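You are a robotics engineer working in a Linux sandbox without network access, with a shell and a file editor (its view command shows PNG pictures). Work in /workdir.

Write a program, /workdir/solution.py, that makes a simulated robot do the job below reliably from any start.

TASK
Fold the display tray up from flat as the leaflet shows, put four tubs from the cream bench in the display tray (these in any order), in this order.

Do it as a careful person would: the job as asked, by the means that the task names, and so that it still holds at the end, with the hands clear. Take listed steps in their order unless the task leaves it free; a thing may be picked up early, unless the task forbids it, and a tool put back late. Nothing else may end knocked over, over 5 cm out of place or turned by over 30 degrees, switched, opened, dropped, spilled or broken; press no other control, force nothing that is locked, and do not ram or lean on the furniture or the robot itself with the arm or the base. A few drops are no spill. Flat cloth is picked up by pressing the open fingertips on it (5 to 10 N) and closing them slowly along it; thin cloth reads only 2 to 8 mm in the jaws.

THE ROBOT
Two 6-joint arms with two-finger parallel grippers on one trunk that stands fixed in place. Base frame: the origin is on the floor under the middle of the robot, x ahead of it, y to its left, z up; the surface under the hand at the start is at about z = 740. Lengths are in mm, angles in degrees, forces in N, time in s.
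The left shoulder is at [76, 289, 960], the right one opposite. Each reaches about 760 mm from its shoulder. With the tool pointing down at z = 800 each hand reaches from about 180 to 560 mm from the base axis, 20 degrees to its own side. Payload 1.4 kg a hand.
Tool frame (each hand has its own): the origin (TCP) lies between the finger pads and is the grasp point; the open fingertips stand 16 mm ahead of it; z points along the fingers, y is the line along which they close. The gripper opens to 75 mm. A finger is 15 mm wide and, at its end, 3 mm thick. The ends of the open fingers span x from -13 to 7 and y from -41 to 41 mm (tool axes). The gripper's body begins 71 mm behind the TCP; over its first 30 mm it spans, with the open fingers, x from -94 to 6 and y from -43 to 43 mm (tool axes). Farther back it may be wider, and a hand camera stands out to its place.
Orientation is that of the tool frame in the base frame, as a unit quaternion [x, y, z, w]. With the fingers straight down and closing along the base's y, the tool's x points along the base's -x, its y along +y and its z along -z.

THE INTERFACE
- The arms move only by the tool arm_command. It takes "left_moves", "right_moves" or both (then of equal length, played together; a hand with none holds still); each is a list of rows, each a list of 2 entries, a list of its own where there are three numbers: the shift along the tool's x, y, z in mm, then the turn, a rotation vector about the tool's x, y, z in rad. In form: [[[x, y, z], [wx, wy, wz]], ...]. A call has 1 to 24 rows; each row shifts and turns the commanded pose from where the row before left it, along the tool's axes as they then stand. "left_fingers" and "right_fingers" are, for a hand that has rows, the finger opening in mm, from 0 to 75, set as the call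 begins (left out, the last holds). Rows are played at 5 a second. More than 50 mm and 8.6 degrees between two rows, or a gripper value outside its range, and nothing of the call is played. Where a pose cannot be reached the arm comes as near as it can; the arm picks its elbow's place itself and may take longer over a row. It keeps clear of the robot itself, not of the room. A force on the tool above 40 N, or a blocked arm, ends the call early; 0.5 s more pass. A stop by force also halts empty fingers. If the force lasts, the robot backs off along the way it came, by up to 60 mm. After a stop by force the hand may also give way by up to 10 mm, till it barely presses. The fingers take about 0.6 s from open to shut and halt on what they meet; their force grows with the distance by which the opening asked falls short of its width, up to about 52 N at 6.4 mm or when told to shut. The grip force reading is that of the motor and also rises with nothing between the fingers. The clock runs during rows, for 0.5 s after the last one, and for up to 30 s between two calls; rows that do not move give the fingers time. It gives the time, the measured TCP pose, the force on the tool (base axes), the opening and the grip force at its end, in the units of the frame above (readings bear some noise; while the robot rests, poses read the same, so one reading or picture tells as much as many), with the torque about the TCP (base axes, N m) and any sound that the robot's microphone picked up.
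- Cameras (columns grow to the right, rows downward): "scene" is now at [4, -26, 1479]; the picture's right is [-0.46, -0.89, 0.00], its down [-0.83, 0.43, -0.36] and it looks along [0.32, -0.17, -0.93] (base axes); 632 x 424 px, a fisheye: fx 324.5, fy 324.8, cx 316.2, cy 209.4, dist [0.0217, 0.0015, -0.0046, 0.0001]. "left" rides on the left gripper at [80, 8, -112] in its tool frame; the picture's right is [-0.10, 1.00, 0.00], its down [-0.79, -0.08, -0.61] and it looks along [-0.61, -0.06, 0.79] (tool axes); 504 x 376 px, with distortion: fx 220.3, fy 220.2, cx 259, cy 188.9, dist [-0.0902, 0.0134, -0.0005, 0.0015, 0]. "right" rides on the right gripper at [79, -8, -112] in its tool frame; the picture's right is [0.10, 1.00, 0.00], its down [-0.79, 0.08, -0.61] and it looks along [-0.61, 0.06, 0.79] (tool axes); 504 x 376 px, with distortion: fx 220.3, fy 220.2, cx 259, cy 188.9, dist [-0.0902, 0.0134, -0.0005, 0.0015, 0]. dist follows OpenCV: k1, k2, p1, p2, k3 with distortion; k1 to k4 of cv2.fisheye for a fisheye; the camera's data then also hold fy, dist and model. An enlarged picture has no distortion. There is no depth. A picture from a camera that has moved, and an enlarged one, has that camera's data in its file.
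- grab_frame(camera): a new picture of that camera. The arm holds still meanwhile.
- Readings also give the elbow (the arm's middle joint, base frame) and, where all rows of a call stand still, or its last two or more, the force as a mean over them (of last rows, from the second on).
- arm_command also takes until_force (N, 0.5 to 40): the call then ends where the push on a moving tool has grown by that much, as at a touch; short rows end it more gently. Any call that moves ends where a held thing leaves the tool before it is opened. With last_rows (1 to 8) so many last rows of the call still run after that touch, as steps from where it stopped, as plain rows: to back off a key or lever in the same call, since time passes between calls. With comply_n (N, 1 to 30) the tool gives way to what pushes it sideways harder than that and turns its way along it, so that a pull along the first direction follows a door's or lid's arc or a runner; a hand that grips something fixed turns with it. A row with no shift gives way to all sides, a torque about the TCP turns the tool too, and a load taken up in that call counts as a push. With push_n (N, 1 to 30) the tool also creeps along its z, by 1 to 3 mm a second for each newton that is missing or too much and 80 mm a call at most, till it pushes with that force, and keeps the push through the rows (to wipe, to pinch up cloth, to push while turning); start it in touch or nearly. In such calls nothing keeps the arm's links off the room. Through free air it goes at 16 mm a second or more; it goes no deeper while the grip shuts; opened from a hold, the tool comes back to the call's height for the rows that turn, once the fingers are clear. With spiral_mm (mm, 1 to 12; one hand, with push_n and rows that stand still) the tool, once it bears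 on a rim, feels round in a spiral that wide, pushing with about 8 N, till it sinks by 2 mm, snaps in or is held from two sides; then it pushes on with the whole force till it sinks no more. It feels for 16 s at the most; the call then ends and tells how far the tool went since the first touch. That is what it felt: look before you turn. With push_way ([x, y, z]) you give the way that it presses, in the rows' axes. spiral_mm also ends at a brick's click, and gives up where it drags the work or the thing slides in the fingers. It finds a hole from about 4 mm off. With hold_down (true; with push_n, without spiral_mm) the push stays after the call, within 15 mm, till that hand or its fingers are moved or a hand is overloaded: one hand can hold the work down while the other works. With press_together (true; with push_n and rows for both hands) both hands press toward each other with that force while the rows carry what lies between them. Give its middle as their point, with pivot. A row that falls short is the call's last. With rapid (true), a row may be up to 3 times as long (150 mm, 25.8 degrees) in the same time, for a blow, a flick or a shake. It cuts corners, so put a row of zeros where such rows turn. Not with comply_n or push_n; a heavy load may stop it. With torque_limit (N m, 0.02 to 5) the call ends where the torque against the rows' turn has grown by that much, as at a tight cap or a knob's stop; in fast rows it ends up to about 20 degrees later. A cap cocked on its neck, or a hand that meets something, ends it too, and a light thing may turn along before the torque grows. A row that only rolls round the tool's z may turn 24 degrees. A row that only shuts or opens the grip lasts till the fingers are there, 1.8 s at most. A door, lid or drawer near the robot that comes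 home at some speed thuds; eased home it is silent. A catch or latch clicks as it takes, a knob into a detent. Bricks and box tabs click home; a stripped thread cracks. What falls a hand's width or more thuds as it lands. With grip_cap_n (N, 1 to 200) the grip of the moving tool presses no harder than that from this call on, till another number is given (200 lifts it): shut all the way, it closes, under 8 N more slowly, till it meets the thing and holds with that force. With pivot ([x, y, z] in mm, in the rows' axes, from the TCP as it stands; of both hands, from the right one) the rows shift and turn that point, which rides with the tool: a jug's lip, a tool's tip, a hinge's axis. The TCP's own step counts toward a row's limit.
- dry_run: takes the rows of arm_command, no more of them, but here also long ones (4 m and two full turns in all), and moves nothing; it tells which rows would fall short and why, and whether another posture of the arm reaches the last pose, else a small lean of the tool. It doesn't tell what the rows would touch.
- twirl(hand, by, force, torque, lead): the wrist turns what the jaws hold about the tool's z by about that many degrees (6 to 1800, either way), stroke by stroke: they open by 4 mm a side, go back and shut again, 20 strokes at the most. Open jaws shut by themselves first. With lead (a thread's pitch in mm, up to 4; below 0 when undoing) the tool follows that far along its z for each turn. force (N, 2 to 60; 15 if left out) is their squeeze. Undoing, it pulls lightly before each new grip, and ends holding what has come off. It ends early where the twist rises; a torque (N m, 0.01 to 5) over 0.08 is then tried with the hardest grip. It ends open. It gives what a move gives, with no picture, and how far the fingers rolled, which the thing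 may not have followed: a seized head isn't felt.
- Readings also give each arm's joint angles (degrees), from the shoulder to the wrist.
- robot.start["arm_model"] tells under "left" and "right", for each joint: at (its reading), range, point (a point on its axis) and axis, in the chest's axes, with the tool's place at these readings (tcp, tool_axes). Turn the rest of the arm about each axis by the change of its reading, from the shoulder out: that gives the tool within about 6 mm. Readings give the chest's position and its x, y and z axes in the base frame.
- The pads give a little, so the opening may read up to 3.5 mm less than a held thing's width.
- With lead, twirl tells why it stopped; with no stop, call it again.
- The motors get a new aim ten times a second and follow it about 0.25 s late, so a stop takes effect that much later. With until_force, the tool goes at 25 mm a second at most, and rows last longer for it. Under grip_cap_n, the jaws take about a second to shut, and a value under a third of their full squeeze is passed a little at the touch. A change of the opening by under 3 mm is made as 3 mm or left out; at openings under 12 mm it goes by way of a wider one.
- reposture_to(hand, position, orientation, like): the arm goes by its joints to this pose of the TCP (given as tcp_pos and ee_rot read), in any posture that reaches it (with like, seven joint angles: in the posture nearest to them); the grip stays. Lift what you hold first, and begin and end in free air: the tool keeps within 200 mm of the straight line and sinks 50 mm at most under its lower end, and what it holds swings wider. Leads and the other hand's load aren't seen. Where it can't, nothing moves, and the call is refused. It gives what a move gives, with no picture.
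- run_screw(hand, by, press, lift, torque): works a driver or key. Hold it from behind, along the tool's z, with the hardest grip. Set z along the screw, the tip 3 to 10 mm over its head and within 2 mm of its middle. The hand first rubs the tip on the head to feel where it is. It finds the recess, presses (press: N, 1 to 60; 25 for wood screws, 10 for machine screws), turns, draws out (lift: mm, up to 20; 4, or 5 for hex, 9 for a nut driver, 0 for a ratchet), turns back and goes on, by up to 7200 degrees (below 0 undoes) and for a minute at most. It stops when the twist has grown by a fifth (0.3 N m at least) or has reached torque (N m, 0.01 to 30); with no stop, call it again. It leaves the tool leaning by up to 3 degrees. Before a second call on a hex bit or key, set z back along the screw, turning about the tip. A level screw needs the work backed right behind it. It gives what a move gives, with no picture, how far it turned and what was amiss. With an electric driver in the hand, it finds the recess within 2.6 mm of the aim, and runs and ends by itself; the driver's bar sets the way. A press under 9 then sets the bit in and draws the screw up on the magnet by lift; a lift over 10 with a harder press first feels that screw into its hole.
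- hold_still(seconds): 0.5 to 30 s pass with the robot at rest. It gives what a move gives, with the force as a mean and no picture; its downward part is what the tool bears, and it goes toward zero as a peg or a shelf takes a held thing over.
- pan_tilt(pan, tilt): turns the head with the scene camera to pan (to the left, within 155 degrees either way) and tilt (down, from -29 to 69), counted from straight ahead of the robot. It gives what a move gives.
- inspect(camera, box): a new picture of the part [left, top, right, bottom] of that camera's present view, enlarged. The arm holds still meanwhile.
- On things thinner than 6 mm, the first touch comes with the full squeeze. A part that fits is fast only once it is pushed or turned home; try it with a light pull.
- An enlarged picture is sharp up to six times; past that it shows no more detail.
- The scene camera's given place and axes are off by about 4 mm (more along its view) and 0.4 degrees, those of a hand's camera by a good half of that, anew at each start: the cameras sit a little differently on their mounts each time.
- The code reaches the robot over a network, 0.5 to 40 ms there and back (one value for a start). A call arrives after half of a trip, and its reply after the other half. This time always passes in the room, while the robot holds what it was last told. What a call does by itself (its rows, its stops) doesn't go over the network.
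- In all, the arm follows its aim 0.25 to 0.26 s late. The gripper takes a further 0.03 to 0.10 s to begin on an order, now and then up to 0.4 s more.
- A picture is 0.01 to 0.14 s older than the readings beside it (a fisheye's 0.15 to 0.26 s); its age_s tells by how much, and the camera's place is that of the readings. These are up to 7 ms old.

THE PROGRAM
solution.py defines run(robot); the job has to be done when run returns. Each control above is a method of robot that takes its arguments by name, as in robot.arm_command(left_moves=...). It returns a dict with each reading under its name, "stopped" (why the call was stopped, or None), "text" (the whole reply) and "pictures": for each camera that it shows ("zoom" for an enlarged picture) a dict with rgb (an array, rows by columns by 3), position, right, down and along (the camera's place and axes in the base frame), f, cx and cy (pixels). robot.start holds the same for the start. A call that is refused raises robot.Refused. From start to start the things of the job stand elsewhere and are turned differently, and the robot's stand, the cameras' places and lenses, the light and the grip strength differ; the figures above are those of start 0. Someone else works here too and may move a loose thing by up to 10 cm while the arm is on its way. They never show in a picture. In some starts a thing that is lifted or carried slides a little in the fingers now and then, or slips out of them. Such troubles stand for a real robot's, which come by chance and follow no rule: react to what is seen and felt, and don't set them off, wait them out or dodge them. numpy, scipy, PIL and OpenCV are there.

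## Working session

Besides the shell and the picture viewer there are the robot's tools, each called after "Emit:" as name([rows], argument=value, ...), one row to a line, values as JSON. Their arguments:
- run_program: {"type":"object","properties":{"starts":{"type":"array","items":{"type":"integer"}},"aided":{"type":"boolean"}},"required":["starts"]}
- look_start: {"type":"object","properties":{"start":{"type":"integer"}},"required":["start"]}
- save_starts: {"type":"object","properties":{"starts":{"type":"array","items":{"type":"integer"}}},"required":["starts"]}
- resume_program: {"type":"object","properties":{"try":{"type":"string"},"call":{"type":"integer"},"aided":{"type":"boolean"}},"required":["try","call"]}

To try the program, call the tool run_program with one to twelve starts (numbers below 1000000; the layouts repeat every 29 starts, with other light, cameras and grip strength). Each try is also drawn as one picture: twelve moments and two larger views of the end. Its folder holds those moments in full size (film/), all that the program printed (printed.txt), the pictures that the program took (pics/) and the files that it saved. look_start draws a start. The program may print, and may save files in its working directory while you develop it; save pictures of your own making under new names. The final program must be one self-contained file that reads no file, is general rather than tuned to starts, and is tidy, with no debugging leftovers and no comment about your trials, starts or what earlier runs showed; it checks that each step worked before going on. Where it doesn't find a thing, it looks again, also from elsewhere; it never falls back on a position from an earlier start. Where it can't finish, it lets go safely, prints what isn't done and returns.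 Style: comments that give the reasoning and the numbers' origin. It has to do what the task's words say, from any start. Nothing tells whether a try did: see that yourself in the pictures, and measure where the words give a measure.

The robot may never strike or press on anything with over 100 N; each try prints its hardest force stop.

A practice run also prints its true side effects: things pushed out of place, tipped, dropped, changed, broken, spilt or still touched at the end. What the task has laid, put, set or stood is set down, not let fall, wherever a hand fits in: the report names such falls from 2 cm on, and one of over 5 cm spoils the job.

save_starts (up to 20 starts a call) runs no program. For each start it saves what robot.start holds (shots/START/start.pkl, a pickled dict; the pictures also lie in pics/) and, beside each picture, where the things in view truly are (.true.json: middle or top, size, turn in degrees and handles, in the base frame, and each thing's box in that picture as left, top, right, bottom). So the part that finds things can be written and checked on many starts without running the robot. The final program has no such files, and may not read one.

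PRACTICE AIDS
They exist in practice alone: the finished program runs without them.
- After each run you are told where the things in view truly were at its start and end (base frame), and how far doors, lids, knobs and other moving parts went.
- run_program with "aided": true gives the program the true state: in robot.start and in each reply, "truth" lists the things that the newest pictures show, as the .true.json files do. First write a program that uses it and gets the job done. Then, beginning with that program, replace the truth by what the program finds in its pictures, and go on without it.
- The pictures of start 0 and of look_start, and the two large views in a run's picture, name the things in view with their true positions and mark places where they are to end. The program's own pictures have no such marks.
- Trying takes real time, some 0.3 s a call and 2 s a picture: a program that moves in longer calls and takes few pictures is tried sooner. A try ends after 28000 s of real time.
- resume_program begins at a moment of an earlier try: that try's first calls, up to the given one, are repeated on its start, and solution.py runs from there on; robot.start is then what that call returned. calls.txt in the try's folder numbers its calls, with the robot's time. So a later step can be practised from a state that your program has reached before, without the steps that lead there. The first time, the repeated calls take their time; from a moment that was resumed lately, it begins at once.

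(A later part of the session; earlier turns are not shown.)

```bash
cd /workdir && wc -l fin/*.py && awk 'length>110{print FILENAME": "FNR": "length}' fin/*.py && cat dev/hooks.py && cat mk.py
```

```text
   915 fin/a_base.py
   191 fin/b_motion.py
  1206 fin/c_job.py
  2312 total
fin/c_job.py: 551: 112
fin/c_job.py: 1164: 114


# ======== development hooks
import sys as _sys,pickle as _pk,time as _time,base64 as _b64,zlib as _zl
np.set_printoptions(precision=1,suppress=True,linewidth=200)
_LOG=open('log.txt','w')
def log(*a): print(*a,file=_LOG,flush=True)
def print(*a,_p=print,**k):
    _p(*a,**k)
    if 'file' not in k: log('PRINT',*a)
class Count:
    def __init__(s,r,n=0):s.r=r;s.start=r.start;s.n=n;s.Refused=r.Refused;s.truth=[];s.t=0
    def __getattr__(s,k):
        f=getattr(s.r,k)
        def g(**kw):
            s.n+=1;r=f(**kw);s.t=r.get('t',s.t)
            if r.get('pictures'):s.truth=r.get('truth',[])
            if k=='reposture_to':log('reposture',kw['hand'],np.array(r[kw['hand']+'_tcp_pos'])-kw['position'],r['stopped'])
            return r
        return g
def _caller():
    f=_sys._getframe(2)
    while f.f_code.co_name in('play','move','swing','grip','_play','from_hand','insist','shut','lower'):f=f.f_back
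    return f.f_code.co_name
def _truth(tubs=False):
    T=JOB.hands.robot.truth;t=[t for t in T if t['name']=='display tray']
    s=' '.join('%s=%.0f'%(''.join(w[0] for w in t['name'][13:].split()),t['now']) for t in sorted(T,key=lambda t:t['name']) if abs(t.get('now',0))>1.6)
    if t:s='(%.0f,%.0f,%.0f|%.0f%s) '%(*t[0]['centre'],wrap(t[0]['yaw'],180),' tilt %s'%t[0]['tilt'] if t[0]['tilt'] else '')+s
    if tubs:s+=' tubs '+' '.join('(%.0f,%.0f,%.0f%s)'%(*t['centre'],' T%s'%t['tilt'] if t['tilt'] else '') for t in T if t['name']=='tub')
    return s
_IMS=[]
def _snap(tag,cam='scene',P=None,half=130):
    L=JOB.lookout;b=JOB.belief
    if P is None:P=on_bench(b.centre,30)
    pic=L.close_up(P,half) if cam=='scene' else L.picture(cam)
    im=cv2.resize(pic['rgb'],(300,300),interpolation=cv2.INTER_AREA)[...,::-1].copy();cv2.putText(im,tag,(4,16),0,.5,(0,0,255),2);_IMS.append(im)
    k=(len(_IMS)-1)//20;I=_IMS[20*k:];I=I+[I[0]*0]*(-len(I)%5)
    cv2.imwrite('mont%d.png'%k,np.vstack([np.hstack(I[i:i+5]) for i in range(0,len(I),5)]))
    log('   SNAP',len(_IMS)-1,tag,_truth())
QUIET={'park','calibrate','refit_tray','tubs_from','angle_of'}
_count=Counter()
def _play(self,paths,*a,_old=Hands.play,**kw):
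    name=_caller();_count[name]+=1
    try:_old(self,paths,*a,**kw)
    except Interrupted as e:
        log('!!',name,e,[l for l in self.reply['text'].split('\n') if 'reach' in l or 'left the' in l]);_line(self,paths,name);_snap('!!'+name);raise
    if name not in QUIET:_line(self,paths,name)
    if name in TRACE:
        h=list(paths)[0];S=Side.facing(self.belief,h);_snap(name,P=S.point(60,0,30),half=110)
def _line(self,paths,name):
    for h in paths:
        S=Side.facing(self.belief,h);A=S.axes;p,R=self.reading(h);z=A.T@self.pose(h)[1][:,2]
        heard=[l for l in self.reply['text'].split('\n') if l.startswith('heard')]
        log('%4d %5.0f %-11s'%(self.robot.n,self.robot.t,name),h[0],S.place_of(self.pose(h)),'L',np.degrees(np.arcsin([-z[0],z[1]])).round().astype(int),'e',A.T@(p-self.meant[h][0]),'F',(A.T@self.reply[h+'_ft_force']).round().astype(int),'w',self.opening(h),self.reply[h+'_grip_force'],*heard)
Hands.play=_play
def _peek(f,*a,**k):
    v={}
    def prof(fr,ev,arg):
        if ev=='return' and fr.f_code is f.__code__:v.update(fr.f_locals)
        return prof
    _sys.settrace(lambda fr,ev,arg:prof if fr.f_code is f.__code__ else None)
    try:return f(*a,**k),v
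    finally:_sys.settrace(None)
def _see(self,pic,hand=None,*a,_old=Belief.see_tray,**k):
    r,v=_peek(_old,self,pic,hand,*a,**k);self.quality=(v['found'],v['surprise']) if 'surprise' in v else (0,0)
    log('   see',hand or 'scene',bool(r),'q %.2f m %.0f'%self.quality,self.centre,'%.1f'%wrap(self.yaw,180),np.degrees(self.tray[3:]).round().astype(int) if self.tray[3:].max()>.01 else '','| T',_truth());return r
Belief.see_tray=_see
def _tips(self,*a,_old=Belief.see_fingertips):
    r=_old(self,*a)
    if not r:log('   no tips',a[1])
    return r
Belief.see_fingertips=_tips
def _angle(self,name,*a,_old=Lookout.angle_of):
    r=_old(self,name,*a);log('   angle',name,r and round(r),'| T',_truth());return r
Lookout.angle_of=_angle
def _tubs(self,hand,around,_old=Lookout.tubs_from):
    r=_old(self,hand,around);log('   tubs',hand,around,'->',*r,'| T',_truth(True).split('tubs')[1]);return r
Lookout.tubs_from=_tubs
def _locate(self,complete,_old=Lookout.locate_tubs):
    _old(self,complete);log('   found',*self.tubs,'filled',len(self.filled),'| T',_truth(True).split('tubs')[1])
Lookout.locate_tubs=_locate
def _astray(self,pic,_old=Lookout.tray_astray):
    r,v=_peek(_old,self,pic);v['astray'] and log('   astray',v['astray'],r);return r
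Lookout.tray_astray=_astray
def stray_orange(pic,points,tubs,_old=stray_orange):
    r=_old(pic,points,tubs)
    if len(points)>100 or not r:log('   stray',r,*tubs)
    return r
def _parts(j):return dict(job=j,belief=j.belief,hands=j.hands,lookout=j.lookout,folder=j.folder,porter=j.porter)
def _save(j,name):
    skip=('robot','belief','hands','lookout','folder','porter','arms','bench','scene','reply')
    d={k:{a:v for a,v in o.__dict__.items() if a not in skip} for k,o in _parts(j).items()}
    d['reply']={k:v for k,v in j.hands.reply.items() if k not in('pictures','truth')};d['start']=j.hands.robot.model
    d['scene']={**j.lookout.scene,'rgb':np.zeros(j.lookout.scene['rgb'].shape,'u1')};B=j.lookout.bench;d['bench']=(B.edge.round().astype('i2'),B.leaflet.round().astype('i2'));d['n']=j.hands.robot.n
    open('%d.state'%d['n'],'wb').write(_zl.compress(_pk.dumps(d)))
def _next(self,_old=Job.next_step):
    _save(self,'');r=_old(self)
    log('STEP',self.hands.robot.n,'t %.0f'%self.hands.robot.t,'real %.0f'%(_time.time()-_T0),r[0] and r[0].__name__,*r[1:],'site',self.site)
    if r[0] and r[0].__name__==STOP or sum(self.tries.values())>=STEPS:raise SystemExit
    return r
Job.next_step=_next
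def _init(self,robot,_old=Job.__init__):
    global JOB;JOB=self
    if not BLOB:robot.model={k:robot.start[k] for k in('arm_model','chest position')};return _old(self,robot)
    d=min((_pk.loads(_zl.decompress(_b64.b64decode(b))) for b in BLOB),key=lambda d:abs(d['reply']['t']-robot.start.get('t',0))+norm(np.subtract(d['reply']['left_joint angles'],robot.start.get('left_joint angles',0))));robot.model=d['start'];robot.start={**d['reply'],**d['start']};robot.n=d['n'];_old(self,robot)
    for k,o in _parts(self).items():o.__dict__.update(d[k])
    L=self.lookout;L.scene=d['scene'];L.bench=B=BenchMap.__new__(BenchMap);B.edge,B.leaflet=(a.astype('f4') for a in d['bench']);B.view=TopView.__new__(TopView)
    self.hands.adrift=set(d['hands'].get('adrift',()));self.tries.clear();F=self.folder;F.begun=set(F.begun)|{('outer',e) for e in F.__dict__.pop('ends_begun',())}|{w for w in F.folded if w[0]=='wall'}
Job.__init__=_init
_run=run
def run(robot):
    global _T0;_T0=_time.time();robot=Count(robot)
    try:
        if 'experiment' in globals():experiment(Job(robot))
        else:_run(robot)
    except SystemExit:pass
    log('END t %.0f real %.0f'%(robot.t,_time.time()-_T0))
# python3 mk.py [final] [trace=a,b] [stop=step] [from=RUN:CALL] [exp=NAME]
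import sys,base64
o=dict(a.split('=') if '=' in a else (a,1) for a in sys.argv[1:])
s=''.join(open(f'fin/{f}.py').read() for f in('a_base','b_motion','c_job'))
if 'final' not in o:
    blob=None
    if 'from' in o:blob=[base64.b64encode(open('runs/%s/%s.state'%tuple(x.split(':')),'rb').read()) for x in o['from'].split(',')]
    s+='\nTRACE=%r\nSTOP=%r\nBLOB=%r\nSTEPS=%d\n'%(o.get('trace','').split(','),o.get('stop'),blob,int(o.get('steps',99)))+open('dev/hooks.py').read()
    if 'exp' in o:s+=open(f'dev/{o["exp"]}.py').read()
compile(s,'s','exec');open('solution.py','w').write(s)
```

```bash
cd /workdir && sed -n 1,420p fin/c_job.py
```

```text
# ---------------------------------------------------------------- looking

class Lookout:
    """Finds the tray and the tubs, and keeps the belief in step with the pictures."""

    # Head pan and tilt, and where the left hand waits (the right one mirrors it). The first
    # view shows the whole bench past the arms; the others uncover what those hid.
    VIEWS = [((0, 60), (230, 430, 980)), ((25, 55), (90, 540, 1010)), ((-25, 55), (330, 150, 1000))]
    SLOT = 36.0  # a tub this far off both axes has 23 mm to the next and 18 mm to the walls

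    def __init__(self, robot, hands, belief):
        self.robot, self.hands, self.belief = robot, hands, belief
        self.gaze = self.scene = self.bench = None
        self.tubs, self.filled, self.free = [], [], []
        self.doubted = None  # a tub that seemed to stand, but could not be taken
        self.suspect = None  # where a tub may have fallen over

    def picture(self, camera):
        return self.robot.grab_frame(camera=camera)["pictures"][camera]

    def enlarged(self, camera, pic, point, half):
        """The square, half mm each way, round a point in that camera's present picture."""
        height, width = pic["rgb"].shape[:2]
        size = np.clip(half * pic["f"] / norm(point - pic["position"]), 20, height / 2 - 1)
        middle = np.clip(project(pic, point), size, [width - size, height - size])
        box = [int(v) for v in (*(middle - size), *(middle + size))]
        return self.robot.inspect(camera=camera, box=box)["pictures"]["zoom"]

    def close_up(self, point, half):
        return self.enlarged("scene", self.scene, point, half)

    def from_hand(self, hand):
        """Pictures lag the readings, so the hand first stands still for a row."""
        self.hands.play({hand: [self.hands.meant[hand]]})
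        return self.picture(hand)

    def refit_tray(self, hand):
        if not (self.belief.see_tray(self.from_hand(hand), hand, self.hands.reading(hand))
                or self.belief.see_tray(self.tray_close_up())):
            raise Interrupted("the tray is not where it was")

    def confirm_tray(self, hand):
        """Refines the tray's pose from close by, and notices if it has been moved."""
        self.belief.set_pose(self.belief.centre, self.belief.yaw, 3)
        self.refit_tray(hand)

    def tray_astray(self, pic):
        """An arm may hide card, but it cannot make any show outside the tray's outline."""
        view = TopView(self.belief.corrected(pic))
        known = cv2.dilate(view.cover(panel_bodies(self.belief.tray)), disc(1))
        known |= cv2.dilate((orangeness(view.rgb) > 0.5).astype("u1"), disc(3))  # the tubs' labels
        near = (norm(view.places - self.belief.centre) < 220) & (self.bench.leaflet > 0)
        astray = (view.teal & near & (known == 0)).sum()
        return astray > 25  # cells: a strip 4 mm wide along half a wall

    def tray_close_up(self):
        return self.close_up(on_bench(self.belief.centre), 235)

    def tubs_from(self, hand, around):
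        pic = self.from_hand(hand)
        return find_tubs(self.belief.corrected(pic, hand, self.hands.reading(hand)), around, 130)

    def angle_of(self, name, hand, lowest, highest):
        """The angle of a wall or an ear, by the head's camera or else the hand's; None if unseen."""
        angles = np.arange(lowest, highest, 1.0)
        middle = panel_bodies(self.belief.tray)[list(PANELS).index(name)].mean(0)
        seen = self.belief.measure_hinge(self.belief.corrected(self.close_up(middle, 110)), name, angles)
        if not seen:
            pic = self.belief.corrected(self.from_hand(hand), hand, self.hands.reading(hand))
            seen = self.belief.measure_hinge(pic, name, angles)
        return self.belief.hinge(*name) if seen else None

    def park(self, place=VIEWS[0][1]):
        self.hands.swing({hand: Aim(np.multiply(place, [1.0, SIDE[hand], 1]), DOWN) for hand in HANDS})

    def survey(self, begun, firm):
        """Looks for the tray and all four tubs, from one view after another till they are seen.

        Begun are the long walls and ends that have been worked on, and firm those that are up."""
        self.tubs, self.filled, self.suspect = [], [], None
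        scenes, tray_seen = [], False
        complete = {("outer", -1), ("outer", 1)} <= firm
        for gaze, place in self.VIEWS:
            self.park(place)
            if gaze != self.gaze:
                self.gaze = gaze
                self.robot.pan_tilt(pan=gaze[0], tilt=gaze[1])
                self.robot.hold_still(seconds=0.5)
            self.scene = self.picture("scene")
            scenes.append(self.scene)
            if tray_seen:
                self.locate_tubs(complete)
            elif self.locate_tray(begun, firm, least=0.3 if complete else 0.45):
                tray_seen = True
                self.locate_tubs(complete)
                if complete:
                    self.look_into_tray()
            if len(self.tubs) + len(self.filled) >= 4 or self.suspect is not None:
                break
        if not tray_seen:
            raise Interrupted("the tray is nowhere to be seen")
        if self.suspect is None:
            self.suspect = self.locate_fallen(scenes)

    def locate_tray(self, begun, firm, least):
        """Tries three accounts of the picture in turn: the tray is where and as it was left,
        it has been moved, or a part that was up has come down."""
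        belief = self.belief
        view, before = TopView(belief.corrected(self.scene)), (belief.x, belief.P)
        if self.bench:
            view.teal &= self.bench.leaflet > -20  # its drawings of the tray are no card
        accounts = [(False, begun - firm), (True, begun - firm), (True, begun)]
        for search, doubted in accounts if self.bench else accounts[2:]:
            belief.x, belief.P = (a.copy() for a in before)
            if search and not belief.search_tray(view):
                break
            belief.set_pose(belief.centre, belief.yaw, 12 if search else 6)
            for part in sorted(doubted):
                belief.classify(view, part)
            if belief.see_classified_tray(self.tray_close_up(), least):
                self.bench = self.bench or BenchMap(view, view.cover(panel_bodies(belief.tray)))
                if (search and doubted == begun) or not self.tray_astray(self.scene):
                    return True
        belief.x, belief.P = before
        return False

    def locate_tubs(self, complete):
        for tub in find_tubs(self.belief.corrected(self.scene), (450, 0), 600):
            new = all(norm(tub - other) > TUB_RADIUS for other in self.tubs)
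            if new and not (complete and self.in_tray(tub)) and self.bench.to_edge(tub[None])[0] > -20:
                self.tubs.append(tub)

    def locate_fallen(self, scenes):
        """A lying tub either passes for a standing one, or shows as orange that none explains."""
        known = self.tubs + self.filled
        if self.doubted is not None and any(norm(tub - self.doubted) < 30 for tub in known):
            return self.doubted
        if len(known) >= 4:
            return None
        places = grid((450, 0), 600, 4)
        points = on_bench(places[self.bench.to_edge(places) > -10], 35)
        stray = max((stray_orange(self.belief.corrected(pic), points, known) for pic in scenes), key=len)
        return densest(stray) if len(stray) > 22 else None  # 350 square mm, as in the tray

    def examine(self, place):
        """The attitude of the tub near this place (None if there is none), and the other tubs."""
        hands, belief, point = self.hands, self.belief, on_bench(place, 35)
        others = sorted(self.tubs + self.filled, key=lambda tub: norm(tub - place))
        if len(others) >= 4 or (others and norm(others[0] - place) < 30):
            del others[0]
        self.doubted = None
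        self.park()
        pics = [belief.corrected(self.close_up(point, 110))]
        hand = min(HANDS, key=lambda hand: norm(place - hands.arms[hand].turret))
        turret = hands.arms[hand].turret
        for turn in (-45, 45):
            # From 120 mm off, the camera sees the tub short of the fingertips; it keeps within
            # 350 mm of the turret, so that the hand, 80 mm farther out, stays upright.
            out = place - (rot_z(heading(place - turret) + turn) @ [120, 0, 0])[:2] - turret
            eye = turret + out * min(350 / norm(out), 1)
            R = leaning(heading(place - eye), 0)
            aim = Aim(on_bench(eye, 180) - 80 * R[:, 0], R)
            if hands.reaches(hand, [aim]):
                hands.swing({hand: aim}, fingers={hand: 75})
                pics.append(belief.corrected(self.from_hand(hand), hand, hands.reading(hand)))
        self.park()
        feet = [self.foot(tub) for tub in others]
        return fit_attitude([Sight(pic, point, belief.tray, feet) for pic in pics], place), others

    def views_into_tray(self):
        """The head's camera, and then each hand's, which see it in other light."""
        centre = self.belief.centre
        yield self.belief.corrected(self.close_up(on_bench(centre, 60), 130))
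        for hand in HANDS:
            # From 120 mm short of the tray's middle, the fingers hide nothing of its inside.
            self.hands.swing({hand: Aim(on_bench(centre - (120, 0), 200), DOWN)}, fingers={hand: 75})
            pic = self.belief.corrected(self.from_hand(hand), hand, self.hands.reading(hand))
            self.park()
            yield pic

    def look_into_tray(self):
        """A slot counts as free only if all the orange in the tray is accounted for."""
        centre, turn = self.belief.centre, rot_z(self.belief.yaw)[:2, :2]
        slots = centre + grid((0, 0), self.SLOT, 2 * self.SLOT) @ turn.T
        mouth = on_bench(centre + grid((0, 0), 72, 3) @ turn.T, WALL)
        for pic in self.views_into_tray():
            lids = [lid for lid in find_lids(pic, centre) if self.in_tray(lid)]
            # 40 points are 360 square mm, a sixth of what the least visible tub shows.
            stray = stray_orange(pic, mouth, lids + self.tubs)
            if clear := len(stray) < 40:
                break
        self.suspect = None if clear else densest(stray)
        # A tub 15 mm off its slot is in the next one's way, and so counts as still to be placed.
        for lid in lids:
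            (self.filled if len(lids) == 4 or norm(slots - lid).min() < 15 else self.tubs).append(lid)
        self.free = [slot for slot in slots if clear and all(norm(slot - lid) > 15 for lid in self.filled)]

    def in_tray(self, place):
        return np.abs((place - self.belief.centre) @ rot_z(self.belief.yaw)[:2, :2]).max() < WALL_CREASE

    def foot(self, place):
        return on_bench(place, CARD if self.in_tray(place) else 0)

    def other_than(self, tub):
        return [other for other in self.tubs + self.filled if other is not tub]

    def free_on_bench(self, places, tubs):
        """Where a tub has room to stand, and the open fingers (41 mm each way) room to take it.

        Nearer than 245 mm ahead, the robot's own stand is in the hands' way."""
        free = (self.bench.to_edge(places) > 45) & (self.bench.to_leaflet(places) > 70) & (places[:, 0] > 245)
        return free & np.all([norm(places - tub) > 100 for tub in tubs], axis=0)

    def calibrate(self):
        """Each hand looks at the flat blank from four poses that spread its joints widely."""
        hands, belief = self.hands, self.belief
        looks = [((-70, 60, 160), 0, 0, 0), ((-30, 90, 125), -70, -20, 0),
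                 ((-100, 60, 115), -50, 0, -25), ((0, 30, 125), 45, -20, -10)]
        for hand in HANDS:
            sign, good, tips_seen = SIDE[hand], 0, False
            for shift, yaw, sideways, forward in looks:
                p = on_bench(belief.centre) + np.multiply(shift, [1, sign, 1])
                R = rot_x(sideways * sign) @ rot_y(forward) @ rot_z(yaw * sign) @ DOWN
                easy = np.array([360, 200 * sign, p[2]])  # the middle of the hand's reach
                aims = (Aim(p + (easy - p) * u, R) for u in np.linspace(0, 1, 21))
                aim = next((aim for aim in aims if hands.reaches(hand, [aim], 4)), None)
                if aim is None:
                    continue
                hands.swing({hand: aim}, fingers={hand: 75})
                pic, reading = self.from_hand(hand), hands.reading(hand)
                if not tips_seen:
                    tips = self.enlarged(hand, pic, reading[0] + reading[1] @ [6, 0, TIP], 54)
                    tips_seen = belief.see_fingertips(tips, hand, reading, hands.opening(hand))
                good += belief.see_tray(pic, hand, reading) > 0
            if good < 3:
                raise Interrupted(f"the {hand} hand did not see the blank where it was")
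            hands.swing({hand: Aim(np.array([340, 260 * sign, BENCH + 200]), DOWN)})


# ---------------------------------------------------------------- moving the tubs

class Porter:
    """Carries a tub from one place to another, upright and clear of what is in between."""

    GRIP = 66.0    # the fingertips are then 30 mm down the tub and still above the tray's walls
    HOVER = 135.0  # the open fingertips clear the lids by 39 mm
    SLIDE = 28.0   # as far as a tub can slide down in the fingers without leaving them
    CLEAR = 42.0   # that slide, and 14 mm for the arm's sag and for the corners that it cuts
    TOUCH = 12     # more than the joints' friction adds to the force on a straight way down
    SQUEEZE = 12   # holds so light a thing well; from about 16 N on its card wall keeps a dent

    def __init__(self, hands, lookout, belief):
        self.hands, self.lookout, self.belief = hands, lookout, belief
        self.failed = []  # hand, place and orientation of each grasp or release that went wrong

    @contextmanager
    def attempt(self, hand, place, R):
        """Stays on record unless it succeeds, so that the next one is made in another way."""
        self.failed.append((hand, place, R))
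        yield
        self.failed.pop()

    def failures_at(self, place):
        return [(hand, R) for hand, where, R in self.failed if norm(where - place) < 30]

    @staticmethod
    def nearness_to_stand(hand, p, R):
        """The robot keeps the TCP and the hand's camera up to 40 mm off its stand, which it takes
        to reach 190 mm ahead and 835 mm up. This is how far either comes into that margin."""
        points = np.array([p, p + R @ MOUNT_PLACE[hand]])
        return max(40 - norm(np.maximum(points[:, ::2] - (190, 835), 0)).min(), 0)

    def grasp_at(self, hand, place, lean, others):
        """The cost and orientation of the best grasp here that has this lean, or None."""
        out = place - self.hands.arms[hand].turret
        failed = [R for by, R in self.failures_at(place) if by == hand]
        options = []
        for turn in range(-60, 61, 10):
            R = leaning(heading(out) + turn, lean)
            if any(degrees_between(R, other) < 25 for other in failed):
                continue
            # Corners of the open fingers at the height of the lids.
            corners = [place + (R @ [x, y, 0])[:2] for x in (6, -25) for y in (-42, 42)]
            gap = min([norm(corners - other).min() - TUB_RADIUS for other in others] + [25])
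            cramped = 25 - gap + self.nearness_to_stand(hand, on_bench(place, self.GRIP), R)
            options.append((0.1 * abs(turn) + 3 * cramped, R))
        for cost, R in sorted(options, key=lambda option: option[0]):
            # 10 mm either way allow for what the close look may still correct.
            aims = [Aim(on_bench(place + unit(out) * shift, height), R) for shift, height
                    in ((10, self.HOVER), (10, self.GRIP), (-10, self.GRIP))]
            if self.hands.reaches(hand, aims):
                return cost, R
        return None

    def walls(self):
        """The corners of whatever card stands up."""
        tray = np.vstack(panel_bodies(self.belief.tray))
        return tray[tray[:, 2] > BENCH + 8, :2]

    def route(self, tub, goal, R, R1, others, offset):
        """Aims along the straight way, high enough that even a tub that slides catches nothing."""
        shares = np.linspace(0, 1, int(norm(goal - tub) / 25) + 2)
        places = tub + np.outer(shares, goal - tub)
        heights, walls = np.full(len(places), 20.0), self.walls()
        if len(walls):
            heights[norm(places[:, None] - walls).min(1) < 45] = WALL + CARD + self.CLEAR
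            heights[norm(places - self.belief.centre) < WALL_CREASE] = WALL + CARD + self.CLEAR
        for other in others:
            # Over the tray only the tub passes the lids; on the bench the fingers do as well.
            heights[norm(places - other) < np.where(heights > WALL, 62, 84)] = TUB_HEIGHT + CARD + self.CLEAR
        heights = maximum_filter1d(heights, 3)
        turns = [rot_z(heading((R1 @ R.T)[:, 0]) * u) for u in shares]
        return [Aim(on_bench(place, height) + turn @ offset, turn @ R)
                for place, height, turn in zip(places, heights, turns)]

    def camera_clear(self, hand, route, others):
        """Whether the hand's camera, 35 mm in radius, misses the tubs and walls by 20 mm."""
        cameras = np.array([aim.p + aim.R @ MOUNT_PLACE[hand] for aim in route])[:, :2]
        if len(self.walls()) and norm(cameras - self.belief.centre).min() < 175:
            return False
        return all(norm(cameras - other).min() > 80 for other in others)

    def plan(self, hand, tub, goal, others):
        """The most upright grasp that reaches all the way.

        Past a lean of 40 degrees the camera comes down among the tubs, and past 55 to the bench."""
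        distance = norm([tub, goal] - self.hands.arms[hand].turret)
        if distance.max() > 700:  # beyond any grasp
            return None
        plans = []
        for lean in range(0, 56 if distance[0] > 600 else 41, 5):
            start = self.grasp_at(hand, tub, lean, others)
            end = start and self.grasp_at(hand, goal, lean, others)
            route = end and self.route(tub, goal, start[1], end[1], others, UP * self.GRIP)
            if route and self.hands.reaches(hand, route) and (
                    lean <= 40 or self.camera_clear(hand, route, others)):
                plans.append((lean + start[0] + end[0], start[1], end[1]))
                if start[0] + end[0] < 10:
                    break
        return min(plans, key=lambda plan: plan[0])[1:] if plans else None

    def carry(self, wishes):
        """Of the tubs and their goals, in the order wished, serves the first that a hand can.

        Where none can in one go, a tub is stood at a stop from which a new grasp gets it there.
        A carry that has gone wrong comes last, and is repeated as it was only for want of another."""
        if not wishes:
            raise Interrupted("no free place is seen for a tub")
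        wishes = sorted(wishes, key=lambda wish: sum(len(self.failures_at(place)) for place in wish))
        for tub, goal in wishes:
            if hand := self.hand_for(tub, tub, goal):
                return self.transfer(hand, tub, goal)
        # The tray is filled only once it is folded, so its floor is the last choice for a stop.
        first = wishes[0][0]
        for stop in sorted(self.stops(), key=lambda stop: (self.lookout.in_tray(stop), norm(stop - first))):
            for tub, goal in wishes[:12]:
                hand = self.hand_for(tub, tub, stop)
                if hand and self.hand_for(tub, stop, goal):
                    return self.transfer(hand, tub, stop)
        if not self.failed:
            raise Interrupted("no hand can carry a tub there")
        self.failed.clear()
        return self.carry(wishes)

    def hand_for(self, tub, start, goal):
        others = self.lookout.other_than(tub)
        if any(norm(goal - other) < 2 * TUB_RADIUS + 6 for other in others):
            return None
        nearest = sorted(HANDS, key=lambda hand: norm(start - self.hands.arms[hand].turret))
        return next((hand for hand in nearest if self.plan(hand, start, goal, others)), None)

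    def stops(self):
        """The free places, on the bench or the flat card, that suit both hands best."""
        places, tray = grid((400, 0), 360, 40), np.vstack(panel_bodies(self.belief.tray))
        free = self.lookout.free_on_bench(places, self.lookout.tubs)
        if len(self.walls()):
            free &= norm(places[:, None] - tray[:, :2]).min(1) > 90
        else:  # well on the card or well off it
            free &= [self.lookout.in_tray(place) or norm(place - tray[:, :2]).min() > 50 for place in places]
        reach = np.array([norm(places[free] - arm.turret) for arm in self.hands.arms.values()])
        return places[free][np.argsort(np.abs(reach - 420).max(0))[:30]]

    def transfer(self, hand, tub, goal):
        lookout, others = self.lookout, self.lookout.other_than(tub)
        lookout.doubted = tub
        tub, R, R1 = self.approach(hand, tub, goal, others)
        with self.attempt(hand, tub, R):
            self.seize(hand, Aim(on_bench(tub, self.GRIP), R))
        lookout.doubted = None
        offset = self.hands.pose(hand)[0] - lookout.foot(tub)
        offset -= R[:, 1] * (offset @ R[:, 1])  # the fingers have centred the tub between them
        route = self.route(tub, goal, R, R1, others, offset)
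        with self.or_back(hand, route, Aim(lookout.foot(tub) + offset, R)):
            with self.attempt(hand, tub, R), self.attempt(hand, goal, R1):
                self.hands.move({hand: route}, step=30)
            if lookout.in_tray(goal) and lookout.tray_astray(lookout.picture("scene")):
                raise Interrupted("the tray has been moved")
            with self.attempt(hand, goal, R1):
                self.put_down(hand, Aim(lookout.foot(goal) + R1 @ R.T @ offset, R1))

    def approach(self, hand, tub, goal, others):
        """Hovers over the tub and looks, and follows it if it has been moved meanwhile."""
        for _ in range(4):
            plan = self.plan(hand, tub, goal, others)
            if plan is None:
                break
            with self.attempt(hand, tub, plan[0]):
                self.hands.swing({hand: Aim(on_bench(tub, self.HOVER), plan[0])}, fingers={hand: 75})
            seen = [place for place in self.lookout.tubs_from(hand, tub)
                    if all(norm(place - other) > TUB_RADIUS for other in others)]
            if not seen:
                break
            expected, tub = tub, min(seen, key=lambda place: norm(place - tub))
            if norm(tub - expected) < 10:
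                return (tub, *plan)
        raise Interrupted("the tub is not where it was")

    def holds_tub(self, hand):
```

```bash
cd /workdir && sed -n 420,650p fin/c_job.py
```

```text
    def holds_tub(self, hand):
        return abs(self.hands.opening(hand) - (2 * TUB_RADIUS - 2)) < 6  # the pads give by 2 mm

    def lower(self, hand, aim):
        """Goes down to the aim or to a touch, and returns how far above the aim that has ended.

        Friction can feign a touch, so one that comes well short of the aim is tried again."""
        for _ in range(2):
            with suppress(Touched):
                self.hands.move({hand: aim}, step=15, until_force=self.TOUCH)
            short = self.hands.pose(hand)[0][2] - aim.p[2]
            if short < 6:
                break
        return short

    def seize(self, hand, aim):
        if self.lower(hand, aim) > 10:
            raise Interrupted("the fingers have met something on their way down")
        self.hands.grip(hand, 0, force=self.SQUEEZE, rows=3)
        if not self.holds_tub(hand):
            raise Interrupted("the fingers missed the tub")

    def put_down(self, hand, aim):
        """Lets go only with the tub pressed lightly on what it is to stand on."""
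        hands = self.hands
        # A tub that has slid in the fingers lands a little early, but one on a wall 48 mm early.
        if self.lower(hand, Aim(aim.p, aim.R, -4 * UP, (0, 0, 0))) > self.SLIDE:
            raise Interrupted("the tub has met something on its way down")
        if not self.holds_tub(hand):
            raise Interrupted("the tub has slipped out")
        hands.grip(hand, 60, rows=2)
        hands.move({hand: Aim(on_bench(aim.p[:2], self.HOVER), aim.R)}, step=20)

    def above(self, hand, aim):
        """The aim raised till a held tub clears everything, or else as far as the arm reaches."""
        heights = self.GRIP + np.arange(TUB_HEIGHT + CARD + self.CLEAR, 20, -7)
        aims = [Aim(on_bench(aim.p[:2], height), aim.R) for height in heights]
        return next((raised for raised in aims if self.hands.reaches(hand, [raised])), aims[-1])

    @contextmanager
    def or_back(self, hand, route, origin):
        """If a carry goes wrong with the tub still held, takes it back along its route."""
        try:
            yield
        except Interrupted:
            if self.holds_tub(hand):
                here = Aim(*self.hands.pose(hand))
                reached = np.argmin([norm(aim.p[:2] - here.p[:2]) for aim in route])
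                way = [self.above(hand, aim) for aim in [here, *route[reached::-1]]]
                self.hands.move({hand: way}, step=20)
                self.put_down(hand, origin)
            raise


# A way to take a fallen tub, and the lean at which the hand then has it upright or else level.
Grasp = namedtuple("Grasp", "cost hand yaw lean p opening last_lean upright")


class Righter:
    """Picks up a tub that has fallen over, and stands it on the bench.

    The fingers close across it while they slant along it, and slanting them the other way then
    rights it. Where the arm or the room does not allow that, the tub is first laid down in the
    open, with its lid toward the robot, and righted in the next step."""

    def __init__(self, hands, lookout, porter):
        self.hands, self.lookout, self.porter = hands, lookout, porter
        self.others, self.card = [], None

    def right_tub(self, place):
        hands, porter = self.hands, self.porter
        tub, self.others = self.lookout.examine(place)
        # A tub cannot rest at a tilt of under 10 degrees, so that is the fit's own error.
        if tub is None or (tub.axis[2] > 0.985 and tub.middle[2] < BENCH + TUB_HEIGHT / 2 + 15):
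            return
        card = np.vstack(panel_bodies(self.lookout.belief.tray))
        self.card = card[card[:, 2] > BENCH + 8]
        plans = ((grasp, self.way_out(tub, grasp)) for grasp in self.grasps(tub))
        grasp, way = next((plan for plan in plans if plan[1]), (None, None))
        if grasp is None:
            raise Interrupted("no hand can take the fallen tub")
        hand, origin = grasp.hand, Aim(grasp.p, leaning(grasp.yaw, grasp.lean))
        with porter.attempt(hand, tub.middle[:2], origin.R):
            hands.swing({hand: porter.above(hand, origin)}, fingers={hand: grasp.opening})
            porter.seize(hand, origin)
            with porter.or_back(hand, way[:-1], origin):
                hands.move({hand: way[:-1]}, step=25)
                porter.put_down(hand, way[-1])

    def gaps(self, points):
        """How far each point is from what it could meet on its way straight down to there."""
        xy, height = points[:, :2], points[:, 2] - BENCH - CARD
        gaps = [height, self.lookout.bench.to_leaflet(xy) + 20]
        gaps += [np.maximum(norm(xy - tub) - TUB_RADIUS, height - TUB_HEIGHT) for tub in self.others]
        if len(self.card):  # its edges are sampled every 5 mm
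            beside, over = cdist(xy, self.card[:, :2]), points[:, 2:] - self.card[:, 2]
            gaps.append(np.maximum(beside, over).min(1) - 2.5)
        return np.min(gaps, axis=0)

    def room_for(self, hand, aim, opening):
        """The least gap round the fingers, which slant and thicken, the body and the camera."""
        fingers = [(x, side * (opening / 2 + 3 + 0.1 * up), TIP - up) for side in (-1, 1)
                   for up in range(0, 80, 12) for x in np.linspace(7, -13 - 0.4 * up, 5)]
        body = product((6, -44, -94), (-43, 0, 43), (-71, -101))
        camera = product((55, 108), (-28, 28), (-88, -136))
        gap = self.gaps(aim.p + np.array([*fingers, *body, *camera]) @ aim.R.T).min()
        return gap - self.porter.nearness_to_stand(hand, aim.p, aim.R)

    def grasps(self, tub):
        """Those that the arms reach and that pinch nothing else, the most promising first."""
        grasps, failed = [], self.porter.failures_at(tub.middle[:2])
        for hand, turn, lean in product(HANDS, range(0, 360, 20), range(-40, 46, 5)):
            out = tub.middle[:2] - self.hands.arms[hand].turret
            yaw = heading(out) + wrap(heading(tub.axis) + turn - heading(out), 360)
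            R = leaning(yaw, lean)
            if abs(R[:, 1] @ tub.axis) > 0.12:
                continue
            tilt = np.degrees(np.arctan2(tub.axis @ rot_z(yaw)[:, 0], tub.axis[2]))
            # Beyond these leans the gripper's body or its camera comes down to the bench.
            upright = -51 < lean + tilt < 56
            last_lean = lean + tilt - (0 if upright else 90 * np.sign(tilt))
            cost = 0.2 * abs(lean) + 0.2 * abs(last_lean) + 50 * (not upright)
            cost += 40 * sum(by == hand and degrees_between(R, other) < 25 for by, other in failed)
            options = []
            for shift in (10, 0, 20, -12, 27):  # toward the lid; 10 mm is where a carry holds it
                # Just over the axis of a lying tub, the fingertips keep off the bench.
                aim = Aim(tub.middle + shift * tub.axis + 5 * norm(tub.axis[:2]) * UP, R)
                if self.hands.reaches(hand, [aim]):
                    for opening in (75, 62):
                        cramped = max(6 - self.room_for(hand, aim, opening), 0)
                        extra = 8 * cramped + 0.3 * abs(shift - 10) + 0.5 * (75 - opening)
                        options.append(Grasp(cost + extra, hand, yaw, lean, aim.p, opening, last_lean, upright))
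            grasps += sorted(options, key=lambda grasp: grasp.cost)[:1]
        return sorted((grasp for grasp in grasps if grasp.cost < 250), key=lambda grasp: grasp.cost)

    def places_for(self, hand, tub):
        """Free places off the tray, near by and at the reach where the wrist turns most freely."""
        places = grid((400, 0), 520, 40)
        tray = np.vstack(panel_bodies(self.lookout.belief.tray))[:, :2]
        places = places[self.lookout.free_on_bench(places, self.others) & (cdist(places, tray).min(1) > 90)]
        reach = norm(places - self.hands.arms[hand].turret)
        cost = norm(places - tub.middle[:2]) + 4 * np.maximum(np.abs(reach - 360) - 40, 0)
        return places[np.argsort(cost)[:10]]

    def way_out(self, tub, grasp):
        """Aims that lift and turn the tub and, last of them, set it down; or None."""
        hand, turret = grasp.hand, self.hands.arms[grasp.hand].turret
        R = leaning(grasp.yaw, grasp.lean)
        held, lid = R.T @ (tub.middle - grasp.p), R.T @ tub.axis
        rest = TUB_HEIGHT / 2 if grasp.upright else TUB_RADIUS
        for place in self.places_for(hand, tub):
            for yaw in sorted(heading(place - turret) + np.arange(-120, 121, 15),
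                              key=lambda yaw: abs(yaw - grasp.yaw)):
                R1 = leaning(yaw, grasp.last_lean)
                end = Aim(on_bench(place, rest) - R1 @ held, R1)
                if ((grasp.upright or (R1 @ lid)[:2] @ unit(turret - place) > 0.4)
                        and self.hands.reaches(hand, [end, Aim(on_bench(end.p[:2], Porter.HOVER), R1)])
                        and self.room_for(hand, end, 60) > 6):
                    way = self.crossing(grasp, held, end.p, yaw)
                    if way:
                        return way + [end]
        return None

    def crossing(self, grasp, held, goal, yaw):
        """The lowest level way on which the hand and the tub (47 mm each way) turn freely."""
        hand = grasp.hand
        count = 2 + int(max(norm(goal - grasp.p) / 30, abs(yaw - grasp.yaw) / 12, 7))
        stages = np.linspace([*grasp.p[:2], grasp.yaw, grasp.lean], [*goal[:2], yaw, grasp.last_lean], count)
        for height in np.arange(max(grasp.p[2] - BENCH + 50, 100), 215, 20):
            way = [Aim(on_bench(stage[:2], height), leaning(*stage[2:])) for stage in stages]
            if not self.hands.reaches(hand, way):
                return None
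            if (self.gaps(np.array([aim.p + aim.R @ held for aim in way])).min() > 47 + 12
                    and all(self.room_for(hand, aim, 50) > 12 for aim in way)):
                return way
        return None


# ---------------------------------------------------------------- working the card

class Folder:
    """Slides, turns and folds the tray. Places are (U, V, Z) in the frame of a Side."""

    def __init__(self, hands, lookout, belief):
        self.hands, self.lookout, self.belief = hands, lookout, belief
        self.begun = set()   # long walls and ends that have been worked on
        self.folded = set()  # long walls and ears that were seen to stay up
        self.seated = set()  # ends that have been pressed home
        self.clicks, self.tucks = Counter(), Counter()

    @property
    def firm(self):
        """The parts that should be up. For an end both tabs were heard to go home, or else it
        has been tucked twice: with its tabs out, it would not stay shut."""
        ends = {("outer", end) for end in (-1, 1) if self.clicks[end] >= 2 or self.tucks[end] >= 2}
        return ends | (self.folded & self.begun)

    def stands(self, *part):
        return part in self.firm and self.belief.hinge(*part) > 65

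    def drag(self, site, turn):
        """Slides the flat blank with both hands pressing on it; it pivots under a single one."""
        hands, centre, press = self.hands, self.belief.centre, 10
        if abs(turn) > 2:
            # The fingertips roll and bend by 19 mm before the blank follows, and then it does
            # by four fifths. It also drifts toward the robot as it turns.
            lever = np.interp(abs(wrap(self.belief.yaw + turn / 2, 180)), (15, 50), (110, 170))
            turn = np.clip(1.25 * turn + np.degrees(19 / lever) * np.sign(turn), -48, 48)
        shift = site + [0.25 * abs(turn), 0] - centre

        def spot(hand, arm, share):
            return on_bench(centre + shift * share) + rot_z(turn * share) @ arm * SIDE[hand]

        def aim(hand, arm, share, height, force=None):
            # A hand that leans forward reaches farther: a degree for each 5 mm past 420.
            far = max(norm(spot(hand, arm, u)[:2] - hands.arms[hand].turret) for u in (0, 1))
            R = rot_x(-5 * SIDE[hand]) @ rot_y(-max(0, far - 420) / 5) @ DOWN
            return Aim(spot(hand, arm, share) + UP * height - R[:, 2] * TIP, R, force)

        def usable(arm):
            spots = np.array([spot(hand, arm, u)[:2] for hand in HANDS for u in (0, 1)])
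            return self.lookout.bench.to_edge(spots).min() > 20 and all(
                hands.reaches(hand, [aim(hand, arm, u, height) for u in (0, 1) for height in (0, 90)])
                for hand in HANDS)

        # Spots 20 mm inside the outline; the pair that lies most nearly left and right is best.
        rim = [(168, 0), (168, 30), (166, 60), (140, 102), (110, 106), (65, 110), (30, 110), (0, 110)]
        arms = [rot_z(self.belief.yaw) @ [x * sx, y * sy, 0] for x, y in rim
                for sx in (-1, 1) for sy in (-1, 1)]
        arms.sort(key=lambda arm: abs(wrap(heading(arm) + turn / 2 - 90, 360)))
        arm = next(filter(usable, arms[:10]), None)
```

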